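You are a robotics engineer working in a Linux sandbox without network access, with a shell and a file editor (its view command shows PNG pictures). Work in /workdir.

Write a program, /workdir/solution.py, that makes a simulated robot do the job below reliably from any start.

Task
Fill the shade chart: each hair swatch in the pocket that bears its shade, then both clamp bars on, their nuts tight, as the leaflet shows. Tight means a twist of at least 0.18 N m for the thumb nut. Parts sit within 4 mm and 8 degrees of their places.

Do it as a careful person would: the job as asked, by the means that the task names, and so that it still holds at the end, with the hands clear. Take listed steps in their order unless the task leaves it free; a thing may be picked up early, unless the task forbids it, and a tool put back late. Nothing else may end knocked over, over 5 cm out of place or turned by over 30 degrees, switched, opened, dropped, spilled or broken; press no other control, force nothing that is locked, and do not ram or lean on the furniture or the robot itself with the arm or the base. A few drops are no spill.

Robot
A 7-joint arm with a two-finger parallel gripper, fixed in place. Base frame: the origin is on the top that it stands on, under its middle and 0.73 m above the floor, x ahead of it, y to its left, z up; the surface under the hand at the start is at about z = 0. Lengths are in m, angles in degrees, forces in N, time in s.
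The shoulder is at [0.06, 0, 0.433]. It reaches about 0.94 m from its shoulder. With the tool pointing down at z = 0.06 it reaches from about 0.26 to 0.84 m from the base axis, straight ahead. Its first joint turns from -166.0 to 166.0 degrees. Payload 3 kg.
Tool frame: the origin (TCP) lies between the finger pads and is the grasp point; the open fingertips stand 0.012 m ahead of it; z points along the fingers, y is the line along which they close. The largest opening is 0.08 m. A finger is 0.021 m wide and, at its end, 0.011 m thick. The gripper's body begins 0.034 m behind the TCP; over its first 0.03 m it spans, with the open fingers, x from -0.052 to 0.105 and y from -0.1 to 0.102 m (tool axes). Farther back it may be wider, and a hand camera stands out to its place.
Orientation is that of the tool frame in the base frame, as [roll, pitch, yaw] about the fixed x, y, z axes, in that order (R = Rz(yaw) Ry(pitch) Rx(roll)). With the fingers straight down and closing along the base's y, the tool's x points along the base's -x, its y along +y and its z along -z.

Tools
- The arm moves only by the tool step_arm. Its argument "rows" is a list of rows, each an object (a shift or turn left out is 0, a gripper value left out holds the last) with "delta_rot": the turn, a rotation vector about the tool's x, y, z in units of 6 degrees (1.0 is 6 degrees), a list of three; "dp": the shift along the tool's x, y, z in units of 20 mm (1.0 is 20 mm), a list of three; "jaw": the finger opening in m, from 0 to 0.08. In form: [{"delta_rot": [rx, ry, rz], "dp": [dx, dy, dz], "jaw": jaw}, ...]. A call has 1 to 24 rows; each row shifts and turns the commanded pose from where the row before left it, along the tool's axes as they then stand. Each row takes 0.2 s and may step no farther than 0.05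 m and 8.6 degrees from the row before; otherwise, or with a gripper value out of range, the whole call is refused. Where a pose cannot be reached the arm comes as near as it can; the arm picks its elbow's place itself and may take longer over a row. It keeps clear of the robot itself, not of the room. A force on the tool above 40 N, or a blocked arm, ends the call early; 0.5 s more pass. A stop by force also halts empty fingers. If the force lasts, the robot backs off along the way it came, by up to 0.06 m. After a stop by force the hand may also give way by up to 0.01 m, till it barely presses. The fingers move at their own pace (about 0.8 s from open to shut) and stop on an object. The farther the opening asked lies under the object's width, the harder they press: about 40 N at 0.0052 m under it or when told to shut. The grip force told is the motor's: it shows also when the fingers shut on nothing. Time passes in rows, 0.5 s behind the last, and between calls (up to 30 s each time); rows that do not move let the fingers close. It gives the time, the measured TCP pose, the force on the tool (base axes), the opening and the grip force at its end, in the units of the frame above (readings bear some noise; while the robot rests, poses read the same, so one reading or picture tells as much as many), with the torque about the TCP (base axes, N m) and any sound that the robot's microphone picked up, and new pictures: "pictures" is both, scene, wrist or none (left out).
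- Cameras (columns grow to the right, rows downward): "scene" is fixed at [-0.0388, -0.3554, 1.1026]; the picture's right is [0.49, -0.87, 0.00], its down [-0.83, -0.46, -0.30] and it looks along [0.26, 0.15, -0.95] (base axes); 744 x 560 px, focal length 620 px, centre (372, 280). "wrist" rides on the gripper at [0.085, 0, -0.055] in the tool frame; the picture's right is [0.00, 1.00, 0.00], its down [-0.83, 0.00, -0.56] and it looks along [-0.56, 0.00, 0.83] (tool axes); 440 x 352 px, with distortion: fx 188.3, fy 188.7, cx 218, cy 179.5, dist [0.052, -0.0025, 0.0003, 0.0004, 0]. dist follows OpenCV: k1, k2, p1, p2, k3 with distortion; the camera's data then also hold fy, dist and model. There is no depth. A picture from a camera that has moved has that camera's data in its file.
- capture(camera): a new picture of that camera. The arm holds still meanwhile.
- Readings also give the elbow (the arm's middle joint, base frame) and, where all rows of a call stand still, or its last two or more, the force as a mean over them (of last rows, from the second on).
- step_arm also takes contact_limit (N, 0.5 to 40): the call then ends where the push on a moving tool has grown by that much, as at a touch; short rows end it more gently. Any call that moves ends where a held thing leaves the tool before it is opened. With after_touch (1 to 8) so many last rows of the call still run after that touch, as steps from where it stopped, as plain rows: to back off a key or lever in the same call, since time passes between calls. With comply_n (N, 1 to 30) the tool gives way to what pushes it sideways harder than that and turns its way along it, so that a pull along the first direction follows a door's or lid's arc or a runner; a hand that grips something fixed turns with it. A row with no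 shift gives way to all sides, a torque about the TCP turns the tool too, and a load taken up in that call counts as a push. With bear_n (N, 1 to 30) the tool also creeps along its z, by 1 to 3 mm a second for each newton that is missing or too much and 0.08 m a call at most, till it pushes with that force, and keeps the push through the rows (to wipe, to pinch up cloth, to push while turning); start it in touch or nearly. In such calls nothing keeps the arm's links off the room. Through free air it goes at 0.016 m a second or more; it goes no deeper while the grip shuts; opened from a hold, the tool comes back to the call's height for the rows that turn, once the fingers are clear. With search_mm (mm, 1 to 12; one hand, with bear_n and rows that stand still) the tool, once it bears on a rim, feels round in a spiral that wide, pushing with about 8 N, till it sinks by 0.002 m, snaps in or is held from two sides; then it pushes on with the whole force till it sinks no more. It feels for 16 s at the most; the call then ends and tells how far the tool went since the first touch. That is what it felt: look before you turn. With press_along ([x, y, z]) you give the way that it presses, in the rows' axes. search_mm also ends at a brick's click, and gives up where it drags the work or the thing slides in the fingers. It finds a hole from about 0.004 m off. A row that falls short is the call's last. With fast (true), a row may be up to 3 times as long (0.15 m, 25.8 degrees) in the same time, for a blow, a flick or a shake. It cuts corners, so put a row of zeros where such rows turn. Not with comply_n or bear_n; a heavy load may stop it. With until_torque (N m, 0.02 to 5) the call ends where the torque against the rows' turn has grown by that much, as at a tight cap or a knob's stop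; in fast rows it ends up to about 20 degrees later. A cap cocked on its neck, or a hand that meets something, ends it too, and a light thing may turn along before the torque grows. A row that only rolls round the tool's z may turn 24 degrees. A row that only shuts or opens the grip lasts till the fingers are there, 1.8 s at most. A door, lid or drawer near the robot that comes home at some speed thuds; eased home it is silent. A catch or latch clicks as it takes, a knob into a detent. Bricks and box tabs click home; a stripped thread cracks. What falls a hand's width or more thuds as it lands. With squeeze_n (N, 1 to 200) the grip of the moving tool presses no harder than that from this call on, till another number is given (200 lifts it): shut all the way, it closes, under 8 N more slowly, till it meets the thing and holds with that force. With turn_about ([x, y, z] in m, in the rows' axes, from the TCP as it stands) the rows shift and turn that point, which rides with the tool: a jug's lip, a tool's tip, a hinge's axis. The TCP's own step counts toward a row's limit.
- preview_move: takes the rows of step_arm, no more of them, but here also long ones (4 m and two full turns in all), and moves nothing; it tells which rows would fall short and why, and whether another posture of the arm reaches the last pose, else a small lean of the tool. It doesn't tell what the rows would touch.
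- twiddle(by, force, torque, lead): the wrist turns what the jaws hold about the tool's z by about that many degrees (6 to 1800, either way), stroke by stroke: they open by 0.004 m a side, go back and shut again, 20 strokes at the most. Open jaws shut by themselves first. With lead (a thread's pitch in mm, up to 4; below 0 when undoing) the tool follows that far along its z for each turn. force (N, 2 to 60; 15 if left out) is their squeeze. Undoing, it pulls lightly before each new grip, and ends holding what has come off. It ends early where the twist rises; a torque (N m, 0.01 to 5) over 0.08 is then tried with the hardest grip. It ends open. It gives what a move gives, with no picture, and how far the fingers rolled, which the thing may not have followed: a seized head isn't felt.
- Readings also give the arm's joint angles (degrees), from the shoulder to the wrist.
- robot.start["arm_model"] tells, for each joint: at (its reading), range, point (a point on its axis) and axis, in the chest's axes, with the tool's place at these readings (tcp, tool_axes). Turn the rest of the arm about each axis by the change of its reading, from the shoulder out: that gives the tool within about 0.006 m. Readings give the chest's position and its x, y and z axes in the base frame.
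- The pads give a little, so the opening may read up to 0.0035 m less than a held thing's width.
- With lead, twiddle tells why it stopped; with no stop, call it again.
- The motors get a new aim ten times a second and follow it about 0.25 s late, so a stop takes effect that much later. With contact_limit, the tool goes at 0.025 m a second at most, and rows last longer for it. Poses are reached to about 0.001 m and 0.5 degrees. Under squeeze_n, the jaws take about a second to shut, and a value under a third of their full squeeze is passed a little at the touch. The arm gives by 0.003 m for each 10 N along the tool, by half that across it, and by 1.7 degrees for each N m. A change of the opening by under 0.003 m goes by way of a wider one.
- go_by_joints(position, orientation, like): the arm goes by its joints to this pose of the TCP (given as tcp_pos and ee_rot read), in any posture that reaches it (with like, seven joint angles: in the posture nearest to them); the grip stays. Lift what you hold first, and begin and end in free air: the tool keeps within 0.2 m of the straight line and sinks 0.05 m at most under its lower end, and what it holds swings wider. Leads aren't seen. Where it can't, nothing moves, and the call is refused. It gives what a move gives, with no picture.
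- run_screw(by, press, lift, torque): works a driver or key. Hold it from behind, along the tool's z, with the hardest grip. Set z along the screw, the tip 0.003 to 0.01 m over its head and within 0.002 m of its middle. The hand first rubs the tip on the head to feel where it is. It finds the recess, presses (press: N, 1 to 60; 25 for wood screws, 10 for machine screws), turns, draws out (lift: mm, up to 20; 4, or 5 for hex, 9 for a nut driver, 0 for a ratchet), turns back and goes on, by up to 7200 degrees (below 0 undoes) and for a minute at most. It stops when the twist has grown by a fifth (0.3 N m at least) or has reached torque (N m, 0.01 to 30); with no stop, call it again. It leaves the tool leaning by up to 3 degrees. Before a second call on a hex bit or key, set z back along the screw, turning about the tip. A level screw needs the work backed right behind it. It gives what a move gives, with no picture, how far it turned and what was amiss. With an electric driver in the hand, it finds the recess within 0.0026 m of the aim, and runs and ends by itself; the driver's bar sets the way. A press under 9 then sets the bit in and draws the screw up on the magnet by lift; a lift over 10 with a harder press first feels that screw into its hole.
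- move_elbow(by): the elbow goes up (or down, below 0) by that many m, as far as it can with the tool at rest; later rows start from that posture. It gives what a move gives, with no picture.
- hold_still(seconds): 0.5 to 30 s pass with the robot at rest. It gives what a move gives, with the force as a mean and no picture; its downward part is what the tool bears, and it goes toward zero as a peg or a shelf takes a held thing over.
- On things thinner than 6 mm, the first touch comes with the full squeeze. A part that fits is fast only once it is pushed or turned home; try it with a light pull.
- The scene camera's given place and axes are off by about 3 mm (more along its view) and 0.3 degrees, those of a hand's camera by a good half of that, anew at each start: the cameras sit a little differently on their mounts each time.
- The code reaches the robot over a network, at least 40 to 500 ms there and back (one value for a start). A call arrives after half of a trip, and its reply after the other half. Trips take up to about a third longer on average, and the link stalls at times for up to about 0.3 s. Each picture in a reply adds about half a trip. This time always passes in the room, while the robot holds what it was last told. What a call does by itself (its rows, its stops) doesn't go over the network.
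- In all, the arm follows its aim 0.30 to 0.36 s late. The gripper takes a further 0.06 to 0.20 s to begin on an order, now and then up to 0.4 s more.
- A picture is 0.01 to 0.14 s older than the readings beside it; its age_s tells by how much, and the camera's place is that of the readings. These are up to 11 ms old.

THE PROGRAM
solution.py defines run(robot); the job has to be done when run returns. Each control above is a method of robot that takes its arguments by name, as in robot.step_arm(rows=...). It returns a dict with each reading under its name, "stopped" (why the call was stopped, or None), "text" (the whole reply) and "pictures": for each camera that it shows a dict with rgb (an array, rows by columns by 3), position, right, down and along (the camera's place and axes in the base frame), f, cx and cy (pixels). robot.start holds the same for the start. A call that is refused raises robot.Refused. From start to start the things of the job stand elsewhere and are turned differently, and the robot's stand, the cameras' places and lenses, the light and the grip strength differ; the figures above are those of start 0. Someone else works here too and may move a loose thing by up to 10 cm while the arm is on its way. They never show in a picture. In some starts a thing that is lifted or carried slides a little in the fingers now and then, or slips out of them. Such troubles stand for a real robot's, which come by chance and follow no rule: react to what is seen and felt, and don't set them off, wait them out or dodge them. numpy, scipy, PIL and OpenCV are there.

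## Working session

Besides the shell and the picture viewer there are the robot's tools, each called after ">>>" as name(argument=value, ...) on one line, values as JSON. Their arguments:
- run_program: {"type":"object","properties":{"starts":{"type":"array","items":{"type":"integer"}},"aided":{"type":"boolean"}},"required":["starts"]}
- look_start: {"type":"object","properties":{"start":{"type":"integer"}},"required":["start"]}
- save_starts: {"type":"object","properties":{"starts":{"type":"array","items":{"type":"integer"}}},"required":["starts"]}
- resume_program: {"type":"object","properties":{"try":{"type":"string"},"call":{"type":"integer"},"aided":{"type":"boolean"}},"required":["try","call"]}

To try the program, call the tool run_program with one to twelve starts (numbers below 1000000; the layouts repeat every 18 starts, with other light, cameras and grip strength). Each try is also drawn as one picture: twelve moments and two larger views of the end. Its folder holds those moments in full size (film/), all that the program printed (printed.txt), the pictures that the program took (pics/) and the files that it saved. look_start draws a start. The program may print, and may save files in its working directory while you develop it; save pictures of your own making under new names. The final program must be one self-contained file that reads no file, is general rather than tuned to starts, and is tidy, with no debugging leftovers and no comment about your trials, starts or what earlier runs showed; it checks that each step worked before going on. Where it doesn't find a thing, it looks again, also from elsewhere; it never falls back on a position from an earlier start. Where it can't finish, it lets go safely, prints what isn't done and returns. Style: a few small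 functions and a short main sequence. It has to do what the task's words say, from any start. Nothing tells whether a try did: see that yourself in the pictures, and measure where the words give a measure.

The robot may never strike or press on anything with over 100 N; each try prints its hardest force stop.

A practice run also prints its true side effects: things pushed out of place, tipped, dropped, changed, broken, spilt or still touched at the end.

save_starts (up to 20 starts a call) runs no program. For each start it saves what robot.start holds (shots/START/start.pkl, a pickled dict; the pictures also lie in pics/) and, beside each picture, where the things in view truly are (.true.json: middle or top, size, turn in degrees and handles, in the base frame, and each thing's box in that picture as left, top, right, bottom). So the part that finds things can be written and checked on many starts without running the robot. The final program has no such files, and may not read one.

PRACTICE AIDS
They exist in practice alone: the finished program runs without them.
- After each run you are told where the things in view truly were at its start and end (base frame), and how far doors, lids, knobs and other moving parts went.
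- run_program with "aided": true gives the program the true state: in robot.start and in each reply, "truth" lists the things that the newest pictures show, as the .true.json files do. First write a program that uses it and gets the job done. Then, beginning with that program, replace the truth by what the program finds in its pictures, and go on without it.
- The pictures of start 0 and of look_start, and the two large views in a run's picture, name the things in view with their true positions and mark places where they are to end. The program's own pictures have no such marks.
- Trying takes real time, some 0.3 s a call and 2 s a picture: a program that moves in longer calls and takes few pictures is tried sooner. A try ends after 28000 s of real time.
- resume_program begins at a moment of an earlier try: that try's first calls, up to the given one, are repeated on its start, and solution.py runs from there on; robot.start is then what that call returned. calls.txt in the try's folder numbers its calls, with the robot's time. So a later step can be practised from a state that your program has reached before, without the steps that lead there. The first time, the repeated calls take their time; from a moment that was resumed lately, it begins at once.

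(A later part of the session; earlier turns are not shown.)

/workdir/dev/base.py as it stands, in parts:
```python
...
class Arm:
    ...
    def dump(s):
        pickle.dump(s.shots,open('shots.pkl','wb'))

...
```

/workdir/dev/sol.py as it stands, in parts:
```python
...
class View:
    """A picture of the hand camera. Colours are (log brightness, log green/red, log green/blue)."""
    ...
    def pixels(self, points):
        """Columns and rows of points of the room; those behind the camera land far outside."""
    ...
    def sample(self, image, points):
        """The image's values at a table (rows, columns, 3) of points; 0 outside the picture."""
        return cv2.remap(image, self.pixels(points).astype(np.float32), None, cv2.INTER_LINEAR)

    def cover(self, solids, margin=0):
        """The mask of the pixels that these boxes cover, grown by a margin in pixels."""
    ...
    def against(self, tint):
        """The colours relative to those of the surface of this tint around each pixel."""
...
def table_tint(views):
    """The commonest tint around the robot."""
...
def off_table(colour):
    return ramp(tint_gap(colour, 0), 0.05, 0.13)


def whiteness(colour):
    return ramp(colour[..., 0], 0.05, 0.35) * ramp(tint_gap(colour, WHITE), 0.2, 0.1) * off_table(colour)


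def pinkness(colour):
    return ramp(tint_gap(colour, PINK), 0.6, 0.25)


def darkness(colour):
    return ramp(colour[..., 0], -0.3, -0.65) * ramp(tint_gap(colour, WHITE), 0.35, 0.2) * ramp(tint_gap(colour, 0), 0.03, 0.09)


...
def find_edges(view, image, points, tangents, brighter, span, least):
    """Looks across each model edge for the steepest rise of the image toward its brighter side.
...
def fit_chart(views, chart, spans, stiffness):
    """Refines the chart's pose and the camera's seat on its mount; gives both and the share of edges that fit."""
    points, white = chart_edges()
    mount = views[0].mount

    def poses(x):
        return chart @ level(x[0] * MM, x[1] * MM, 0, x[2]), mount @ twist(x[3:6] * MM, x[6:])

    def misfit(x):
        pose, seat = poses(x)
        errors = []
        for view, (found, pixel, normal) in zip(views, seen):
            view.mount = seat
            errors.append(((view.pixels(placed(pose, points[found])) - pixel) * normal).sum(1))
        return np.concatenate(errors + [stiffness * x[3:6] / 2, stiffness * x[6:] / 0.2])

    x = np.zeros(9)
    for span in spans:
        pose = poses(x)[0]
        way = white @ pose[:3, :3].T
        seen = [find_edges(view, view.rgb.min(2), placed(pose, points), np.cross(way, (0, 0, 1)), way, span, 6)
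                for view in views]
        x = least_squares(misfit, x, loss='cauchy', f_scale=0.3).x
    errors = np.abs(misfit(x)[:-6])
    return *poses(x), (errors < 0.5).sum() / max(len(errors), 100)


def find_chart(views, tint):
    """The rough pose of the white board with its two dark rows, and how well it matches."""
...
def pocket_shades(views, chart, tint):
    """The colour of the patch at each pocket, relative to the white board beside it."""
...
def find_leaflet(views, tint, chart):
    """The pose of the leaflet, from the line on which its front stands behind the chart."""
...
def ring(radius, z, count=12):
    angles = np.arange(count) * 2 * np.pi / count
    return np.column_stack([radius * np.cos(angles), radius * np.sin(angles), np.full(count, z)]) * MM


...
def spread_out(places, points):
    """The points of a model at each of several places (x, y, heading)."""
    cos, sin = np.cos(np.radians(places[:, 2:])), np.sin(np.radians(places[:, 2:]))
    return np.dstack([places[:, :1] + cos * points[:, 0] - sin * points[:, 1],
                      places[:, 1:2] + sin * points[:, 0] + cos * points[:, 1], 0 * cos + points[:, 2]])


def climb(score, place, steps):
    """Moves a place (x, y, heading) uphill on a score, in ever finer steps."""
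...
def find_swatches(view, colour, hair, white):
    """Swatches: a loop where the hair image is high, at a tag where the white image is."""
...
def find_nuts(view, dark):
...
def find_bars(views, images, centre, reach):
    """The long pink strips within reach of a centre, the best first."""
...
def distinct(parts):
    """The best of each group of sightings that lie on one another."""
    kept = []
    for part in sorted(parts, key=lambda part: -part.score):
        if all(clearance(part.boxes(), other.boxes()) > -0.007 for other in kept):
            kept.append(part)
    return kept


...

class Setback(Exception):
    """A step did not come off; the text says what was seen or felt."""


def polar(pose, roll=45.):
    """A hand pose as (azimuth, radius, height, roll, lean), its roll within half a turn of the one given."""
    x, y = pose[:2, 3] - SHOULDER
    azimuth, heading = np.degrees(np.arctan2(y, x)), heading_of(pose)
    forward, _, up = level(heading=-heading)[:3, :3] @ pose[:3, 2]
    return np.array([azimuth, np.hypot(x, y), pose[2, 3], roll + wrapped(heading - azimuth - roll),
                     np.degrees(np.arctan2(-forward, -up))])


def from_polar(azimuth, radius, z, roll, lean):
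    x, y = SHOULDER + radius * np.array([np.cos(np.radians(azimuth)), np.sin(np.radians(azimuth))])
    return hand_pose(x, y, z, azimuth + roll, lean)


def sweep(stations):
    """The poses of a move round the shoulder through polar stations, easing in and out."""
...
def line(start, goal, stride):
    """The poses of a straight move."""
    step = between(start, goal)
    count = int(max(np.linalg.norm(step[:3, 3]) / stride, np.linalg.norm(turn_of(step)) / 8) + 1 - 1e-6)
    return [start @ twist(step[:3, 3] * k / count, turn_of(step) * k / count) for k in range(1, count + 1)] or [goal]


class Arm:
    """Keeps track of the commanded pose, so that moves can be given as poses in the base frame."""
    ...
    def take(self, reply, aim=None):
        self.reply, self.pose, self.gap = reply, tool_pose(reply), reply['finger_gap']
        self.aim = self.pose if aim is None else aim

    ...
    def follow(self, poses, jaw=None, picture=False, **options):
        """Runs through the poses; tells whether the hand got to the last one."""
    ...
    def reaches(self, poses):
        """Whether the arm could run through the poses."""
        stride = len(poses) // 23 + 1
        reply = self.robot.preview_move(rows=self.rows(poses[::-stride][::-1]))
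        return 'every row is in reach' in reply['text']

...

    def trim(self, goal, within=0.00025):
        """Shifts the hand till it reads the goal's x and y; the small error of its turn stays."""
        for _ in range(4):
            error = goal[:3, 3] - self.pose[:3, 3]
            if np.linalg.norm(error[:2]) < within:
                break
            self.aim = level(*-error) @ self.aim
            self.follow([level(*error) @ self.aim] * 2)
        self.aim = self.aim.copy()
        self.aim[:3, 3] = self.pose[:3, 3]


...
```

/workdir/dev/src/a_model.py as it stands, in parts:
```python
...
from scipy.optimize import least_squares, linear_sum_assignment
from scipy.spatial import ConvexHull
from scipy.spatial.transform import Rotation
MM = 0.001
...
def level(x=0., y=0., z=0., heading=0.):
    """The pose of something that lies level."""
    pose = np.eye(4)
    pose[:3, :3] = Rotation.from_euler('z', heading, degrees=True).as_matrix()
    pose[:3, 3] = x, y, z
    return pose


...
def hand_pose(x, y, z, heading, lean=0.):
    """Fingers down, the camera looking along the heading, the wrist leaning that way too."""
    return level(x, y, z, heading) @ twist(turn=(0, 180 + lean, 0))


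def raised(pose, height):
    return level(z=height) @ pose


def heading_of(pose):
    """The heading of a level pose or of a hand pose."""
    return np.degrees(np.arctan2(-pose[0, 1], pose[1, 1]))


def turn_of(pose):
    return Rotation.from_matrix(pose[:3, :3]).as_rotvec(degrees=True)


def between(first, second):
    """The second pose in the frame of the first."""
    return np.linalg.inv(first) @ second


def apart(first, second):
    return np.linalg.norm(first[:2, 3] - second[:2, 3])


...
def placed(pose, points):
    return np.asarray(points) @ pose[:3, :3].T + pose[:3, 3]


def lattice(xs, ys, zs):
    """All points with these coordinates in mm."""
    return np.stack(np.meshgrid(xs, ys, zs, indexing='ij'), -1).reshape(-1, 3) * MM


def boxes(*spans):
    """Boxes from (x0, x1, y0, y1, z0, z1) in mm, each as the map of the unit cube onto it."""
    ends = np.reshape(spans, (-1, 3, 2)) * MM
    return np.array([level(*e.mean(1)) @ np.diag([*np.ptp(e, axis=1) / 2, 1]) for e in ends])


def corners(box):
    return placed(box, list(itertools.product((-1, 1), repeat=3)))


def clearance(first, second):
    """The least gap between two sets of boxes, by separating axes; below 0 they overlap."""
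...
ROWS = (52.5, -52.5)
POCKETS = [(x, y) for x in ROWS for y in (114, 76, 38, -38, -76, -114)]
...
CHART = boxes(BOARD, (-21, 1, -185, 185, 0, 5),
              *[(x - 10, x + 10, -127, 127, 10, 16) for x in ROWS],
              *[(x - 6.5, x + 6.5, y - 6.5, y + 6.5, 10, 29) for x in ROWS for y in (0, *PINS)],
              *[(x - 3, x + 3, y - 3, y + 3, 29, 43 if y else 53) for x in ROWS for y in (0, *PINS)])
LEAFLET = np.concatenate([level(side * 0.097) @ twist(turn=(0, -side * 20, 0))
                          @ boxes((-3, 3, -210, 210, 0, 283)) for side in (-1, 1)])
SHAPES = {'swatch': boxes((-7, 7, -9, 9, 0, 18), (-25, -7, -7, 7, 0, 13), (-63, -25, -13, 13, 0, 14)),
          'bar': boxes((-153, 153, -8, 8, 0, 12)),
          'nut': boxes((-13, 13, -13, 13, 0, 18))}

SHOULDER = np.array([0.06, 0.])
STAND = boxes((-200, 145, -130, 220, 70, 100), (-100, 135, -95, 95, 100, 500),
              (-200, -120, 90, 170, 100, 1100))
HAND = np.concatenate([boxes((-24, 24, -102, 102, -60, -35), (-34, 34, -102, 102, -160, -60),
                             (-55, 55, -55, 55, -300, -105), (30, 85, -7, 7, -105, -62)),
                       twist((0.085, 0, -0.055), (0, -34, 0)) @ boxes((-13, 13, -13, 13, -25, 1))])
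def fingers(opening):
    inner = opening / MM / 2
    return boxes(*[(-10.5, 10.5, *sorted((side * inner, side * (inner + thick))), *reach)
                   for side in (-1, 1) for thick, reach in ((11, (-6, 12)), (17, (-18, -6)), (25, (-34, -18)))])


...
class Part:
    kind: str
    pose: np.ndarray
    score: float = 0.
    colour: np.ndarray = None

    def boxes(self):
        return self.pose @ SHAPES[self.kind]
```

View /workdir/dev/s1.png

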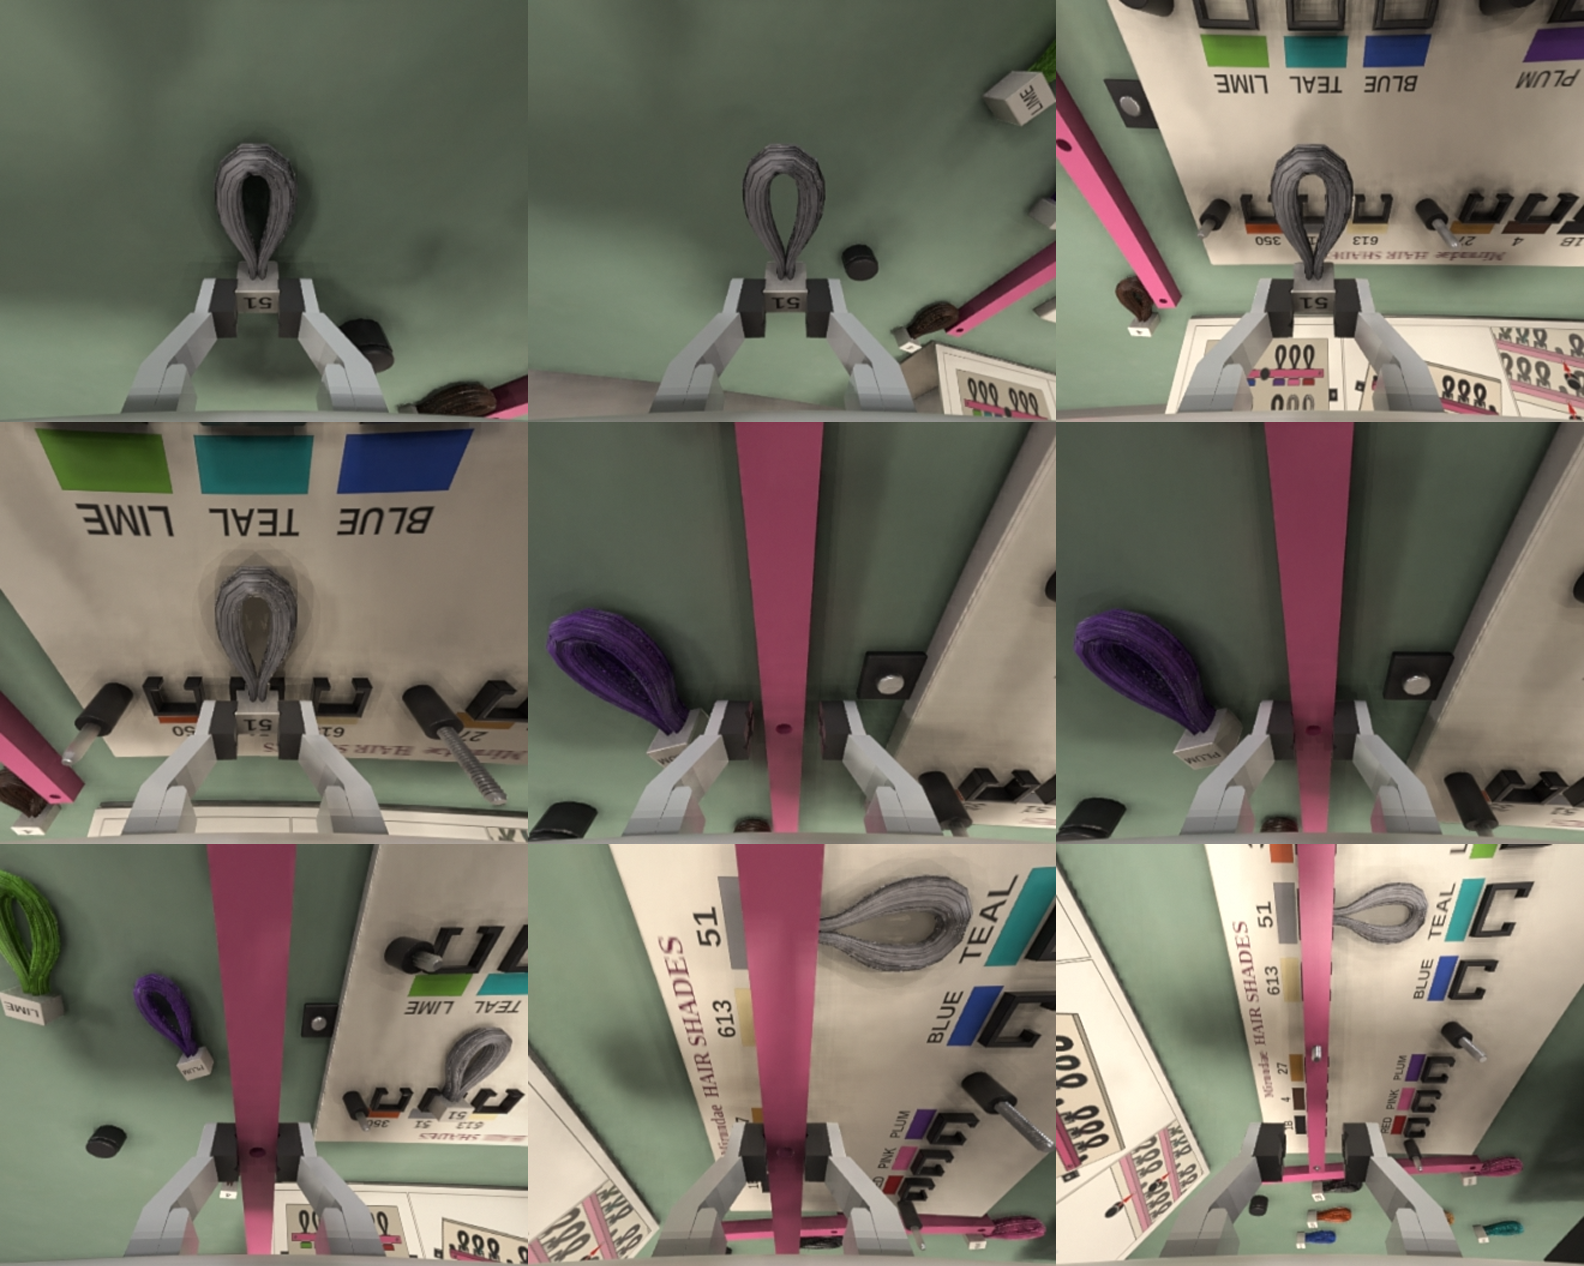

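```bash
cd /workdir/dev; df -h /workdir | tail -1; head -12 ../runs/005_start0/calls.txt | cut -c1-200; python - <<'E'
import re
s=open('src/a_model.py').read()
s=s.replace("SHOULDER = np.array([0.06, 0.])","SHOULDER = np.array([0.06, 0., 0.433])")
s=s.replace("from scipy.spatial import ConvexHull","from scipy.spatial import Delaunay")
s=s.replace("""    colour: np.ndarray = None

""","""    colour: np.ndarray = None
    name: str = ''

""")
open('src/a_model.py','w').write(s)
s=open('src/c_motion.py').read()
s=s.replace("pose[:2, 3] - SHOULDER","pose[:2, 3] - SHOULDER[:2]").replace("x, y = SHOULDER + radius","x, y = SHOULDER[:2] + radius")
s=s[:s.index("    def trim(")]+'''    def trim(self, goal):
        """Shifts the hand till it reads the goal's place; the small error of its turn stays."""
        for _ in range(3):
            error = goal[:3, 3] - self.pose[:3, 3]
            if np.linalg.norm(error * (1, 1, 0.3)) < 0.0004:
                break
            self.follow([level(*error) @ self.aim] * 2)
        self.aim = level(*goal[:3, 3] - self.aim[:3, 3]) @ self.aim

    def lower(self, depth, force, stride=0.002):
        """Goes straight down by a depth or till it meets this force; tells whether it went all the way."""
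        return self.follow(line(self.aim, raised(self.aim, -depth), stride), contact_limit=force)

    def feel_in(self, width, force):
        """Feels round on a rim, in a spiral this wide in mm, till the held part sinks in."""
        self.take(self.robot.step_arm(rows=[{}] * 4, bear_n=force, search_mm=width, press_along=(-self.aim[2, :3]).tolist()))


def routes(start, goal):
    """Ways between two polar stations: the direct one, then by ever higher arcs round the robot."""
    yield sweep([start, goal])
    for z, radius, share in itertools.product((0.1, 0.16, 0.24, 0.33), (0.33, 0.27, 0.4), (0.25, 0.)):
        first, second = start + share * (goal - start), goal + share * (start - goal)
        first[1:3] = second[1:3] = radius, z
        yield sweep([start, first, second, goal])


def exits(pose, rise):
    """Ways up from a low pose, each as its three legs: up, outward from under the stand's plate, up again."""
    yield line(pose, raised(pose, rise), 0.02), [], []
    for out, lift, heading in itertools.product((0.03, 0.06, 0.1), (0.024, 0.012), (heading_of(pose), polar(pose)[0], 0)):
        first = raised(pose, min(lift, rise))
        second = level(*level(heading=heading)[:3, 0] * out) @ first
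        yield line(pose, first, 0.012) + [first], line(first, second, 0.012) + [second], line(second, raised(second, rise - min(lift, rise)), 0.02)


def roomiest(options, slack, what):
    """The first option with plenty of slack, else the one with the most."""
    best, most = None, 0
    for option in options:
        found = slack(option)
        if found > most:
            best, most = option, found
        if most >= PLENTY:
            break
    if best is None:
        raise Setback(f'there is no room {what}')
    return best
'''
s=s.replace('''class Setback(Exception):''','''PLENTY = 0.006


class Setback(Exception):''')
open('src/c_motion.py','w').write(s)
E
cat > src/d_bench.py <<'E'


# ---------------------------------------------------------------- the bench

OPEN_AIR = 0.07
NOTHING = np.zeros((0, 4, 4))
LOOP_TO_PATCH = np.array([0.3, -0.12, -0.07])


def solids(parts):
    return np.concatenate([NOTHING, *(part.boxes() for part in parts)])


def shade_gap(colour, shade):
    return np.linalg.norm((colour - shade - LOOP_TO_PATCH) * (0.4, 1, 1))


class Bench:
    """The arm, and what is known of the things around it."""

    def __init__(self, robot):
        self.arm = Arm(robot)
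        self.mount, self.tint, self.table = np.eye(4), None, None
        self.board = self.leaflet = NOTHING
        self.loose, self.empty, self.filled = [], [], []
        self.held = None

    def low_things(self, but=None):
        return np.concatenate([self.board, solids(part for part in self.loose + self.filled if part is not but)])

    def slack(self, poses, opening, load=NOTHING, passing=False):
        """The least room to spare at these hand poses; below 0 the hand cannot be there."""
        hand, low, least = np.concatenate([HAND, fingers(opening)]), self.low_things(), PLENTY
        for pose in poses:
            x, y, z = placed(np.linalg.inv(pose), SHOULDER)
            whole = pose @ np.concatenate([hand, load])
            least = min(least, np.hypot(np.hypot(x, y) - 0.088, z + 0.207) - 0.216,
                        (153 - abs(polar(pose)[3] - 45)) * MM,
                        clearance(whole, STAND) - 0.009, clearance(whole, self.leaflet) - 0.015,
                        clearance(whole if passing else pose @ HAND, low) - 0.002)
            if least < 0:
                break
        return least

    def load(self):
        return NOTHING if self.held is None else self.held.boxes()

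    def way_out(self, pose, opening, load):
        """The poses from a low pose up into the open."""
        rise = OPEN_AIR - min(corners(box)[:, 2].min() for box in pose @ np.concatenate([fingers(opening), load]))
        if rise < 0.006:
            return [pose]
        here = self.slack([pose], opening, load)

        def slack(legs):
            up, out, on = legs
            return min(self.slack(up, opening, load) + PLENTY - here + 0.001, self.slack(out, opening, load, True) + 0.003,
                       self.slack(up[-1:] if not on else on, opening, load))
        return [pose, *itertools.chain(*roomiest(exits(pose, rise), slack, 'to come and go'))]

    def go(self, goal, opening=None, picture=False):
        """Takes the hand up into the open, across and down to the goal; it opens on the way."""
        arm, load = self.arm, self.load()
        gap = arm.gap if opening is None else opening
        out, down = self.way_out(arm.aim, arm.gap, load)[1:], self.way_out(goal, gap, load)[::-1]
        start = polar(out[-1] if out else arm.aim, arm.station()[3])
        paths = (route + [down[0], *down[1:], goal] for route in routes(start, polar(down[0])))

        def slack(path):
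            room = self.slack(path[:-len(down) - 1], gap, load, True) + 0.002
            return room if room > 0 and arm.reaches(out + path) else -1
        path = roomiest(paths, slack, 'to get there')
        note('go', len(out), len(path), polar(goal).round(3))  #DBG
        if opening is None:
            path, out = out + path, []
        if not (arm.follow(out) and arm.follow(path, opening, picture)):
            raise Setback(f'the arm did not get there: {arm.reply["stopped"]}')

    def view(self):
        return View(self.arm.reply, self.mount)

    def look(self, pose):
        self.go(pose, picture=True)
        return self.view()

    def look_around(self):
        """Pictures of the whole table, from an arc above everything on it."""
        azimuths = np.linspace(-80, 80, 6) * (1 if self.arm.station()[0] < 0 else -1)
        return [self.look(from_polar(azimuth, 0.42, 0.31, 0, 25)) for azimuth in azimuths]

    def sightings(self, views, bars=None):
        """The loose parts in the views; the bars are searched for unless they are given."""
        fixed = np.concatenate([self.board, self.leaflet, STAND, solids(self.filled)])
        colours = [view.against(self.tint) for view in views]
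        masks = [view.free * (1 - view.cover(fixed, 1)) for view in views]
        if bars is None:
            bars = find_bars(views, [pinkness(colour) * mask for colour, mask in zip(colours, masks)], (0.3, 0), 0.4)
        swatches, nuts = [], []
        for view, colour, mask in zip(views, colours, masks):
            mask, white = mask * (1 - view.cover(solids(bars))), whiteness(colour)
            swatches += find_swatches(view, colour, off_table(colour) * (1 - white) * mask, white * mask)
            nuts += find_nuts(view, darkness(colour) * mask)
        return bars + distinct([part for parts in (swatches, nuts) for part in sorted(parts, key=lambda part: -part.score)
                                if part.score > 0.42])

    def study(self):
        """Finds the chart, its shades, the leaflet and the loose parts, and calibrates the camera on the chart."""
        station = self.arm.station()
        self.arm.follow(sweep([station, [*station[:2], max(station[2], 0.31), *station[3:]]]), 0)
        views = self.look_around()
        self.tint = table_tint(views)
        score, chart = find_chart(views, self.tint)
        if score < 0.3:
            raise Setback('the chart is not to be seen')
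        chart, self.mount, _ = fit_chart(views, chart, (0.006, 0.004, 0.002), 1)
        self.board, self.leaflet = chart @ CHART, find_leaflet(views, self.tint, chart) @ LEAFLET
        close = [self.look(chart @ hand_pose(*where)) for where in (
            (0.06, 0, 0.17, 0, 20), (0, 0.08, 0.1, 90, 15), (0, -0.08, 0.1, -90, 15),
            (0.05, -0.07, 0.085, 0, 15), (0.05, 0.07, 0.085, 0, 15), (-0.02, 0, 0.09, 0, 15))]
        chart, self.mount, share = fit_chart(views + close, chart, (0.004, 0.003, 0.002, 0.0015), 0.3)
        note('chart', chart[:2, 3], heading_of(chart), share)  #DBG
        if share < 0.6:
            raise Setback('the outline of the chart does not fit the pictures')
        self.board, self.loose = chart @ CHART, []
        self.loose = self.sightings(views)
        self.table = Delaunay([chart[:2, 3], *(placed(part.pose, lattice([-30, 30], [-30, 30], [0]))[k, :2]
                                              for part in self.loose for k in range(4))])
        self.empty = [Part('swatch', chart @ level(x * MM, y * MM, 0.01), colour=shade, name=f'swatch {k + 1}')
                      for k, ((x, y), shade) in enumerate(zip(POCKETS, pocket_shades(views + close, chart, self.tint)))]
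        self.empty += [Part(kind, chart @ level(x * MM, 0, z, 90), name=f'{row} {kind}')
                       for kind, z in (('bar', 0.029), ('nut', 0.041)) for x, row in zip(ROWS, ('far', 'near'))]

    def part_for(self, seat):
        """The loose part that belongs in a seat, or None."""
        parts = [part for part in self.loose if part.kind == seat.kind]
        if seat.kind != 'swatch' or not parts:
            return min(parts, key=lambda part: apart(part.pose, seat.pose), default=None)
        seats = [other for other in self.empty if other.kind == 'swatch']
        gaps = np.array([[shade_gap(part.colour, other.colour) for other in seats] for part in parts])
        for i, j in zip(*linear_sum_assignment(np.minimum(gaps, 0.6) ** 2)):
            if seats[j] is seat and gaps[i, j] < 0.5:
                note('shade', gaps[i].round(2))  #DBG
                return parts[i]
        return None
E
cat > src/e_job.py <<'E'


# ---------------------------------------------------------------- picking and placing

@dataclass(eq=False)
class Grip:
    """A hand pose in a part's frame; exact grips let the hand measure the part and fit it."""
    pose: np.ndarray
    opening: float
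    width: float
    exact: bool = True


def tips(x, height, heading, lean):
    """The hand pose whose lowest fingertip corner stands at this height; lengths in mm."""
    angle = np.radians(lean)
    return hand_pose(x * MM, 0, (height + 12 * np.cos(angle) + 10.5 * abs(np.sin(angle))) * MM, heading, lean)


GRIPS = {'swatch': [Grip(tips(lean / 15, 8, 0, lean), opening, 0.017) for opening in (0.032, 0.025) for lean in (10, 20, 25, 30, 38, 0)]
         + [Grip(tips(0, height, heading, lean), 0.027, 0.017, False)
            for height in (6, 13.5) for lean in (0, 15, 30, -15, -30) for heading in (0, 180)]
         + [Grip(tips(-28, 3, heading, lean), 0.08, 0.069, False) for lean in (0, 15, 30, -15, -30) for heading in (90, -90)],
         'bar': [Grip(tips(x, 2, 0, lean), 0.028, 0.0155) for x in (0, 30, 60) for lean in (0, 10, 20, 30)],
         'nut': [Grip(tips(0, 3.5, 0, lean), opening, 0.025) for opening in (0.04, 0.033) for lean in (20, 15, 25)]
         + [Grip(tips(0, height, 0, lean), 0.033, 0.025, False) for height in (4, 13) for lean in (0, 15, 30)]}
TURNS = {'swatch': [0], 'bar': [0, 180], 'nut': range(0, 360, 15)}
RIMS = {'swatch': 0.006, 'bar': 0.024, 'nut': 0.012}


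def turned(kind, pose, grip):
    """The poses in which a part looks the same, those with the least roll of the hand first."""
    return sorted((pose @ level(heading=turn) for turn in TURNS[kind]), key=lambda pose: abs(polar(pose @ grip.pose)[3]))


def look_at(bench, part):
    """Looks at a part from close by, and gives it as it lies now."""
    azimuth, radius = polar(part.pose @ hand_pose(0, 0, 0, 0))[:2]
    heading = heading_of(turned(part.kind, part.pose, GRIPS[part.kind][0])[0])
    spot = part.pose[:2, 3]
    viewpoints = [level(*spot, 0, heading) @ hand_pose(0.04, 0, 0.1, 0, 15),
                  from_polar(azimuth, max(radius + 0.06, 0.34), 0.1, 0, 30),
                  *(level(*spot, 0, azimuth + roll) @ hand_pose(0.02, 0, z, 0, 0) for z in (0.12, 0.2) for roll in (0, 90, -90, 180))]
    for pose in itertools.islice((pose for pose in viewpoints if bench.slack([pose], 0.04, passing=True) >= PLENTY), 2):
        view = bench.look(pose)
        bars = [refit_bar(view, bench.tint, other) or other for other in bench.loose if other.kind == 'bar']
        seen = [other for other in bench.sightings([view], bars) if other not in bench.loose
                and (other.kind == 'bar' or apart(other.pose, part.pose) < 0.09)]
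        bench.loose = distinct(seen + bench.loose)
        for other in seen:
            if other.kind == part.kind and apart(other.pose, part.pose) < 0.02:
                note('seen', other.kind, other.pose[:2, 3] * 1e3, heading_of(other.pose), other.score, truth_gap(other))  #DBG
                return other
    raise Setback('it does not lie where it was seen')


def choose_grip(bench, part, seat):
    """A grip and the part's pose for it; it is exact only if it also leaves room at the seat."""
    others = bench.low_things(but=part)

    def slack(option):
        grip, pose = option
        load = np.linalg.inv(grip.pose) @ SHAPES[part.kind]
        room = min(3 * clearance(pose @ grip.pose @ fingers(grip.opening), others) - 0.002,
                   bench.slack([pose @ grip.pose], grip.opening))
        if seat is None or room < 0:
            return room
        return min(room, max(bench.slack([goal @ grip.pose], grip.width + 0.005, load) for goal in turned(part.kind, seat.pose, grip)[:2]))
    return roomiest(((grip, pose) for grip in GRIPS[part.kind] if grip.exact or seat is None
                     for pose in turned(part.kind, part.pose, grip)), slack, 'for the fingers')


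def pick(bench, part, grip, pose):
    """Grips a part that lies at the pose, and gives the picture of it in the hand."""
    arm, height = bench.arm, 0.018
    bench.go(raised(pose @ grip.pose, height), grip.opening)
    arm.trim(raised(pose @ grip.pose, height))
    if not arm.lower(height, 5, 0.005) and arm.pose[2, 3] > (pose @ grip.pose)[2, 3] + 0.002:
        raise Setback('the fingers met something on the way down')
    arm.grip(0, picture=True)
    note('gripped', arm.gap)  #DBG
    if abs(arm.gap - grip.width) > 0.003:
        width = arm.gap
        arm.grip(grip.opening)
        raise Setback(f'the fingers closed to {width / MM:.0f} mm')
    view = bench.view()
    lying = level(*arm.pose[:2, 3], pose[2, 3], heading_of(arm.pose) - heading_of(grip.pose)) @ level(-grip.pose[0, 3])
    shift = slide_in_fingers(view, part.kind, lying) if grip.exact else 0.
    note('slide', None if shift is None else shift * 1e3, 'expected', between(lying, pose)[:2, 3] * 1e3)  #DBG
    bench.loose.remove(part)
    bench.held = Part(part.kind, between(arm.pose, lying @ level(shift or 0.)), colour=part.colour)
    return view if shift is not None else None


def release(bench):
    """Opens just enough to let go, and gives the part as it was left."""
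    part, bench.held = bench.held, None
    part.pose = bench.arm.pose @ part.pose
    bench.arm.grip(min(bench.arm.gap + 0.0055, 0.08))
    return part


def park(bench):
    """Sets the held part down on the nearest free spot of the table, turned so that it is easy to grip."""
    held, low = bench.held, bench.low_things()
    spots = [from_polar(azimuth, radius, 0, 0, 0) for azimuth in range(-80, 81, 5) for radius in (0.34, 0.38, 0.42, 0.46)]
    spots = [level(*spot[:2, 3], 0, heading_of(spot)) for spot in spots if bench.table.find_simplex(spot[:2, 3]) >= 0]
    spots.sort(key=lambda spot: apart(spot, bench.arm.pose))
    spot = roomiest(spots, lambda spot: min(clearance(spot @ SHAPES[held.kind], low) - 0.025,
                                            bench.slack([spot @ np.linalg.inv(held.pose)], 0.05, bench.load())), 'to set it down')
    bench.go(raised(spot @ np.linalg.inv(held.pose), 0.025))
    bench.arm.lower(0.03, 2, 0.003)
    part = release(bench)
    part.pose = spot
    bench.loose.append(part)


def insert(bench, seat, grip, gripped):
    """Carries the held part to its seat and puts it in."""
    arm, held, rim = bench.arm, bench.held, RIMS[seat.kind]
    goal = roomiest((pose @ np.linalg.inv(held.pose) for pose in turned(seat.kind, seat.pose, grip)),
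                    lambda goal: bench.slack([goal], grip.width + 0.005, bench.load()), 'at its place')
    above = raised(goal, rim + 0.006)
    view = bench.look(bench.way_out(above, arm.gap, bench.load())[-1])
    note('carried', arm.gap)  #DBG
    if arm.gap < grip.width - 0.004:
        bench.held = None
        raise Setback('it slipped out of the fingers')
    bench.go(above)
    arm.trim(above)
    sunk = {'swatch': 0.004, 'bar': 0.005, 'nut': 0.003}[seat.kind]
    arm.lower(rim + 0.008, 3)
    note('lowered', (arm.pose[:3, 3] - goal[:3, 3]) * 1e3, between(goal, arm.pose)[:3, 3] * 1e3, turn_of(between(goal, arm.pose)))  #DBG
    if arm.pose[2, 3] > goal[2, 3] + rim - sunk:
        arm.feel_in(4, 8)
        note('felt', (arm.pose[:3, 3] - goal[:3, 3]) * 1e3, arm.reply['text'][:0], arm.reply['stopped'])  #DBG
    if arm.pose[2, 3] > goal[2, 3] + rim - sunk:
        raise Setback('it did not go in')
    if seat.kind == 'bar':
        arm.lower(arm.pose[2, 3] - goal[2, 3] + 0.002, 12)
        note('pushed', (arm.pose[:3, 3] - goal[:3, 3]) * 1e3, arm.reply['wrist_force'], arm.reply['ft_torque'])  #DBG
    if seat.kind == 'nut':
        return
    release(bench)


def fill(bench, seat):
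    """Brings the right part to a seat, trying again after each setback."""
    for _ in range(8):
        try:
            if bench.part_for(seat) is None:
                bench.loose = bench.sightings(bench.look_around())
            if bench.part_for(seat) is None:
                raise Setback('it is not to be seen')
            part = look_at(bench, bench.part_for(seat))
            if seat.kind == 'swatch' and part is not bench.part_for(seat):
                continue
            try:
                grip, pose = choose_grip(bench, part, seat)
            except Setback:
                pick(bench, part, *choose_grip(bench, part, None))
                park(bench)
                continue
            note('grip', GRIPS[part.kind].index(grip), polar(grip.pose)[4], grip.opening)  #DBG
            gripped = pick(bench, part, grip, pose)
            if gripped is None:
                raise Setback('its edge does not show between the fingers')
            insert(bench, seat, grip, gripped)
            bench.empty.remove(seat)
            bench.filled.append(seat)
            return
        except Setback as setback:
            print(f'{seat.name}: {setback}')
            note('SETBACK', seat.name, setback)  #DBG
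            if bench.held is not None:
                park(bench)
            else:
                bench.loose = bench.sightings(bench.look_around())
    raise Setback(f'{seat.name} could not be fitted')


def run(robot):
    bench = Bench(robot)
    bench.study()
    for seat in list(bench.empty):
        note('=====', seat.name)  #DBG
        fill(bench, seat)
        if seat.kind == 'nut':
            break
        bench.look(bench.way_out(bench.arm.aim, bench.arm.gap, NOTHING)[-1])
E
cat >> src/b_vision.py <<'E'


def refit_bar(view, tint, bar):
    """The bar as a close view shows it, by its sides and its middle hole; None if these don't show."""
    colour, along = view.against(tint), np.linspace(-80, 80, 21)
    pink, bright = pinkness(colour) * view.free, colour[..., 0].copy()

    def sides(places):
        return (view.sample(pink, spread_out(places, lattice(along, [-6.5, 6.5], [12]))).mean(1)
                - view.sample(pink, spread_out(places, lattice(along, [-10, 10], [11]))).mean(1))
    score, (x, y, heading) = climb(sides, np.array([*bar.pose[:2, 3], heading_of(bar.pose)]), (0.002, 0.002, 1))
    places = np.array([[*(level(x, y, 0, heading) @ level(shift))[:2, 3], heading] for shift in np.arange(-0.025, 0.025, 0.0005)])
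    holes = view.sample(bright, spread_out(places, ring(5.5, 12))).mean(1) - view.sample(bright, spread_out(places, ring(1.5, 12))).mean(1)
    holes *= view.sample(view.free, spread_out(places, ring(5.5, 12))).min(1) > 0.99
    if score < 0.35 or holes.max() < 0.1:
        return None
    return Part('bar', level(*places[holes.argmax(), :2], 0, heading), score)


def slide_in_fingers(view, kind, pose):
    """How far along its x a gripped part lies from the pose, by an edge between the fingers; None if none shows."""
    if kind == 'swatch':
        points = lattice([7], np.linspace(-6, 6, 9), [18])
        brighter = np.tile((-1., 0, 0), (9, 1))
    else:
        angles = np.radians(np.linspace(-30, 30, 9) if kind == 'nut' else [-30, -15, 0, 15, 30, 150, 165, 180, 195, 210])
        brighter = np.column_stack([np.cos(angles), np.sin(angles), 0 * angles])
        points = (brighter * 13 + (0, 0, 18) if kind == 'nut' else brighter * 3.35 + (0, 0, 12)) * MM
    points, brighter = placed(pose, points), brighter @ pose[:3, :3].T
    found, pixel, normal = find_edges(view, view.colour[..., 0], points, np.cross(brighter, (0, 0, 1)), brighter, 0.003, 0.03)
    here, moved = (view.pixels(points[found] + shift * pose[:3, 0]) for shift in (0, MM))
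    shifts = ((pixel - here) * normal).sum(1) / ((moved - here) * normal).sum(1) * MM
    note('edge', found.sum(), (shifts * 1e3).round(1))  #DBG
    return np.median(shifts) if found.sum() >= 5 else None
E
python - <<'E'
s=open('/workdir/dev/src/b_vision.py').read()
s=s.replace('''    """The best of each group of sightings that lie on one another."""
    kept = []
    for part in sorted(parts, key=lambda part: -part.score):''','''    """The first of each group of sightings that lie on one another."""
    kept = []
    for part in parts:''')
s=s.replace('''    errors = np.abs(misfit(x)[:-6])
''','''    errors = np.abs(misfit(x)[:-6])
''')
open('/workdir/dev/src/b_vision.py','w').write(s)
E
cat > dbg.py <<'E'


import pickle, time, traceback
np.set_printoptions(suppress=True, precision=2, linewidth=220)
_S = {'n': 0, 'clock': 0, 'log': [], 'truth': None, 'file': None}
def note(*a):
    if _S['file'] is None: return
    print(f"[{_S['n']:4d} {_S['clock']:6.1f}]", *[round(float(x), 4) if isinstance(x, (float, np.floating)) else x for x in a], file=_S['file'], flush=True)
def truth_gap(part):
    best = None
    for t in _S['truth'] or []:
        if part.kind in t['name']:
            sw = part.kind == 'swatch'
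            P = level(*t['centre'][:2], 0, t['yaw'] + (90 if sw else 0)) @ level(.028 if sw else 0)
            if best is None or apart(P, part.pose) < best[0]:
                e = between(P, part.pose); best = (apart(P, part.pose), t['name'], (e[:2, 3] * 1e3).round(1), round(heading_of(e), 1))
    return best and best[1:]
class _Spy:
    def __init__(self, robot): self._r = robot; self.start = robot.start; self.Refused = robot.Refused
    def __getattr__(self, name):
        def call(**k):
            try: r = getattr(self._r, name)(**k)
            finally: _S['n'] += 1
            _S['clock'] = r.get('clock', _S['clock'])
            if r.get('truth'): _S['truth'] = r['truth']
            c = dict(r)
            if c.get('pictures'): c['pictures'] = {n: {a: b for a, b in p.items() if a != 'rgb'} for n, p in c['pictures'].items()}
            _S['log'].append((_S['n'], name, k, c))
            if name == 'preview_move' and 'every row is in reach' not in r['text']: note('PREVIEW', r['text'][:200].replace('\n', ' '))
            if r.get('sound') or 'sound' in r['text']: note('SOUND', [l for l in r['text'].split('\n') if 'sound' in l])
            return r
        return call
_run = run
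_Bench_init = Bench.__init__
def _init(self, robot): _Bench_init(self, robot); _S['bench'] = self
Bench.__init__ = _init
def run(robot):
    _S['file'] = open('log.txt', 'w'); t = time.time()
    try: _run(_Spy(robot))
    except Exception: note(traceback.format_exc()); print(traceback.format_exc()[-300:])
    finally:
        note('END real', time.time() - t, 'cpu', time.process_time())
        b = _S.get('bench')
        pickle.dump({'log': _S['log'], 'bench': b and {k: ([vars(p) for p in v] if isinstance(v, list) else v) for k, v in vars(b).items() if k not in ('arm', 'held', 'table')}}, open('log.pkl', 'wb'))
E
cat > build.sh <<'E'
cd /workdir/dev; cat src/*.py dbg.py > sol.py; cp sol.py ../solution.py; cat src/*.py | grep -v '#DBG' > final.py
E
sh build.sh; python -c "import sol"
```

```text
/dev/vda        252G  1.8G   80G   3% /
1 1.9 s step_arm
2 5.4 s step_arm
3 6.6 s step_arm
4 8.0 s step_arm
5 9.4 s step_arm
6 10.8 s step_arm
7 12.1 s step_arm
8 13.8 s step_arm
9 15.4 s step_arm
10 16.8 s step_arm
11 18.2 s step_arm
12 19.9 s step_arm
```

>>> run_program(starts=[0], aided=true)

```text
start 0: the program ran to its end; ended at 462 s after 188 calls; force stops 0; side effects: none; picture: runs/011_start0/film.png
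truly, at the start (base frame, m): black hair swatch middle [0.376, 0.142, 0.009], turned -85.0 degrees; brown hair swatch middle [0.427, -0.365, 0.009], turned -110.0 degrees; gold hair swatch middle [0.24, 0.251, 0.009], turned -122.0 degrees; cream hair swatch middle [0.117, -0.306, 0.009], turned -91.0 degrees; grey hair swatch middle [0.285, -0.54, 0.009], turned -79.0 degrees; orange hair swatch middle [0.4, 0.227, 0.009], turned -93.0 degrees; red hair swatch middle [0.064, -0.451, 0.009], turned -108.0 degrees; purple hair swatch middle [0.253, -0.359, 0.009], turned -81.0 degrees; blue hair swatch middle [0.437, 0.305, 0.009], turned -97.0 degrees; green hair swatch middle [0.2, -0.418, 0.009], turned -119.0 degrees; clamp bar middle [0.35, 0.107, 0.006], turned -3.0 degrees; clamp bar middle [0.279, -0.31, 0.006], turned -10.0 degrees; thumb nut middle [0.5, 0.17, 0.009], turned -96.0 degrees; thumb nut middle [0.353, -0.465, 0.009], turned -70.0 degrees; leaflet middle [0.593, -0.145, 0.133], turned -100.0 degrees
truly, at the end (base frame, m): black hair swatch middle [0.335, 0.276, 0.009], turned -45.0 degrees; brown hair swatch middle [0.427, -0.365, 0.009], turned -110.0 degrees; gold hair swatch middle [0.24, 0.251, 0.009], turned -122.0 degrees; cream hair swatch middle [0.117, -0.306, 0.009], turned -91.0 degrees; grey hair swatch middle [0.285, -0.54, 0.009], turned -79.0 degrees; orange hair swatch middle [0.4, 0.227, 0.009], turned -93.0 degrees; red hair swatch middle [0.064, -0.451, 0.009], turned -108.0 degrees; purple hair swatch middle [0.253, -0.359, 0.009], turned -81.0 degrees; blue hair swatch middle [0.437, 0.305, 0.009], turned -97.0 degrees; green hair swatch middle [0.2, -0.418, 0.009], turned -119.0 degrees; clamp bar middle [0.35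, 0.107, 0.006], turned -3.0 degrees; clamp bar middle [0.279, -0.31, 0.006], turned -10.0 degrees; thumb nut middle [0.5, 0.17, 0.009], turned -96.0 degrees; thumb nut middle [0.353, -0.465, 0.009], turned -70.0 degrees
swatch 1: it did not go in
swatch 1: it did not go in
swatch 1: it did not go in
swatch 1: it did not go in
swatch 1: it did not go in
swatch 1: it did not go in
swatch 1: it did not go in
swatch 1: it did not go in
, line 1022, in run
    try: _run(_Spy(robot))
         ~~~~^^^^^^^^^^^^^
  File "solution.py", line 980, in run
    fill(bench, seat)
    ~~~~^^^^^^^^^^^^^
  File "solution.py", line 972, in fill
    raise Setback(f'{seat.name} could not be fitted')
<run_path>.Setback: swatch 1 could not be fitted
```

```bash
cd /workdir/runs/011_start0; head -50 log.txt; tail -1 log.txt; ls pics | tr '\n' ' ' | cut -c1-900
```

```text
[   2    1.5] go 0 18 [80.    0.42  0.31  0.   25.  ]
[   4    6.4] go 0 10 [48.    0.42  0.31  0.   25.  ]
[   6   10.0] go 0 10 [16.    0.42  0.31  0.   25.  ]
[   8   13.5] go 0 10 [-16.     0.42   0.31   0.    25.  ]
[  10   17.0] go 0 10 [-48.     0.42   0.31   0.    25.  ]
[  12   20.6] go 0 10 [-80.     0.42   0.31   0.    25.  ]
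[  14   24.1] go 0 16 [-18.81   0.32   0.17   8.16  20.  ]
[  16   31.0] go 0 16 [-3.25  0.26  0.1  82.59 15.  ]
[  18   35.8] go 0 27 [-36.42   0.29   0.1  -64.23  15.  ]
[  21   43.8] go 0 16 [-31.11   0.33   0.09  20.45  15.  ]
[  23   48.6] go 0 8 [-6.25  0.31  0.09 -4.4  15.  ]
[  25   51.8] go 0 7 [-21.46   0.25   0.09  10.81  15.  ]
[  26   54.7] chart [ 0.31 -0.09] -10.3723 0.9386
[  26   54.7] ===== swatch 1
[  26   54.7] shade [0.13 0.27 0.62 0.46 0.29 0.81 1.   0.84 0.79 0.73 0.89 0.92]
[  26   54.7] shade [0.13 0.27 0.62 0.46 0.29 0.81 1.   0.84 0.79 0.73 0.89 0.92]
[  26   54.7] shade [0.13 0.27 0.62 0.46 0.29 0.81 1.   0.84 0.79 0.73 0.89 0.92]
[  27   54.7] go 0 13 [ 21.12   0.41   0.1  -15.74  15.  ]
[  28   68.7] seen swatch [402.89 146.15] 5.25 0.9875 ('black hair swatch', array([-0.9,  1.8]), np.float64(0.3))
[  28   68.7] shade [0.32 0.31 0.59 0.32 0.11 0.79 0.96 0.73 0.72 0.71 0.9  0.95]
[  28   68.7] grip 0 10.0 0.032
[  29   68.7] go 0 8 [ 23.05   0.37   0.04 -17.8   10.  ]
[  35   80.1] gripped 0.017
[  35   80.1] edge 7 [ 2.6 -1.9 -1.8  2.7  2.7  2.6  2.6]
[  35   80.1] slide 2.6195 expected [0.82 0.74]
[  36   80.1] go 4 8 [  1.93   0.32   0.09 -12.3   10.2 ]
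[  37   84.2] carried 0.017
[  38   84.2] go 0 8 [  1.93   0.32   0.04 -12.3   10.2 ]
[  43   93.4] lowered [-0.93  0.46  6.9 ] [ 2.21  0.29 -6.61] [0.1  0.1  0.03]
[  44  102.9] felt [-8.43 -9.14  5.8 ]  None
[  44  102.9] SETBACK swatch 1 it did not go in
[  45  102.9] go 3 16 [45.    0.42  0.05  0.   10.2 ]
[  48  113.0] shade [0.32 0.31 0.59 0.32 0.11 0.79 0.96 0.73 0.72 0.71 0.9  0.95]
[  48  113.0] shade [0.32 0.31 0.59 0.32 0.11 0.79 0.96 0.73 0.72 0.71 0.9  0.95]
[  48  113.0] shade [0.32 0.31 0.59 0.32 0.11 0.79 0.96 0.73 0.72 0.71 0.9  0.95]
[  49  113.0] go 4 6 [45.    0.46  0.1   0.   15.  ]
[  50  116.3] seen swatch [355.7  296.47] 47.25 0.9874 ('black hair swatch', array([-0.3,  1.2]), np.float64(2.2))
[  50  116.3] shade [0.23 0.27 0.59 0.37 0.19 0.78 0.97 0.78 0.76 0.72 0.89 0.92]
[  50  116.3] grip 0 10.0 0.032
[  51  116.3] go 0 8 [45.08  0.42  0.04  2.17 10.  ]
[  57  127.9] gripped 0.0165
[  57  127.9] edge 7 [1.2 1.2 1.2 1.2 1.2 1.2 1.2]
[  57  127.9] slide 1.1662 expected [-0.57 -0.32]
[  58  127.9] go 4 13 [  1.87   0.32   0.09 -12.24  10.  ]
[  59  132.9] carried 0.0165
[  60  132.9] go 0 8 [  1.87   0.32   0.04 -12.24  10.  ]
[  65  142.0] lowered [-0.16 -0.37  7.8 ] [ 1.45 -0.4  -7.67] [ 0.05 -0.1  -0.27]
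[  66  159.6] felt [-4.96 -4.97  6.  ]  None
[  66  159.6] SETBACK swatch 1 it did not go in
[  67  159.6] go 3 16 [45.    0.42  0.05  0.   10.  ]
[ 188  461.9] END real 496.7749 cpu 24.4266
000_scene.json 000_scene.png 000_wrist.json 000_wrist.png 003_wrist.json 003_wrist.png 006_wrist.json 006_wrist.png 008_wrist.json 008_wrist.png 011_wrist.json 011_wrist.png 013_wrist.json 013_wrist.png 016_wrist.json 016_wrist.png 019_wrist.json 019_wrist.png 021_wrist.json 021_wrist.png 026_wrist.json 026_wrist.png 028_wrist.json 028_wrist.png 031_wrist.json 031_wrist.png 033_wrist.json 033_wrist.png 037_wrist.json 037_wrist.png 046_wrist.json 046_wrist.png 048_wrist.json 048_wrist.png 065_wrist.json 065_wrist.png 074_wrist.json 074_wrist.png 076_wrist.json 076_wrist.png 093_wrist.json 093_wrist.png 101_wrist.json 101_wrist.png 103_wrist.json 103_wrist.png 116_wrist.json 116_wrist.png 124_wrist.json 124_wrist.png 127_wrist.json 127_wrist.png 138_wrist.json 138_wrist.png 144_wrist.json 144_wrist.png 146_wrist.json 146_wrist.png 161_wrist.json 161_wrist.png 169_wrist.json 169_wrist.png 1
```

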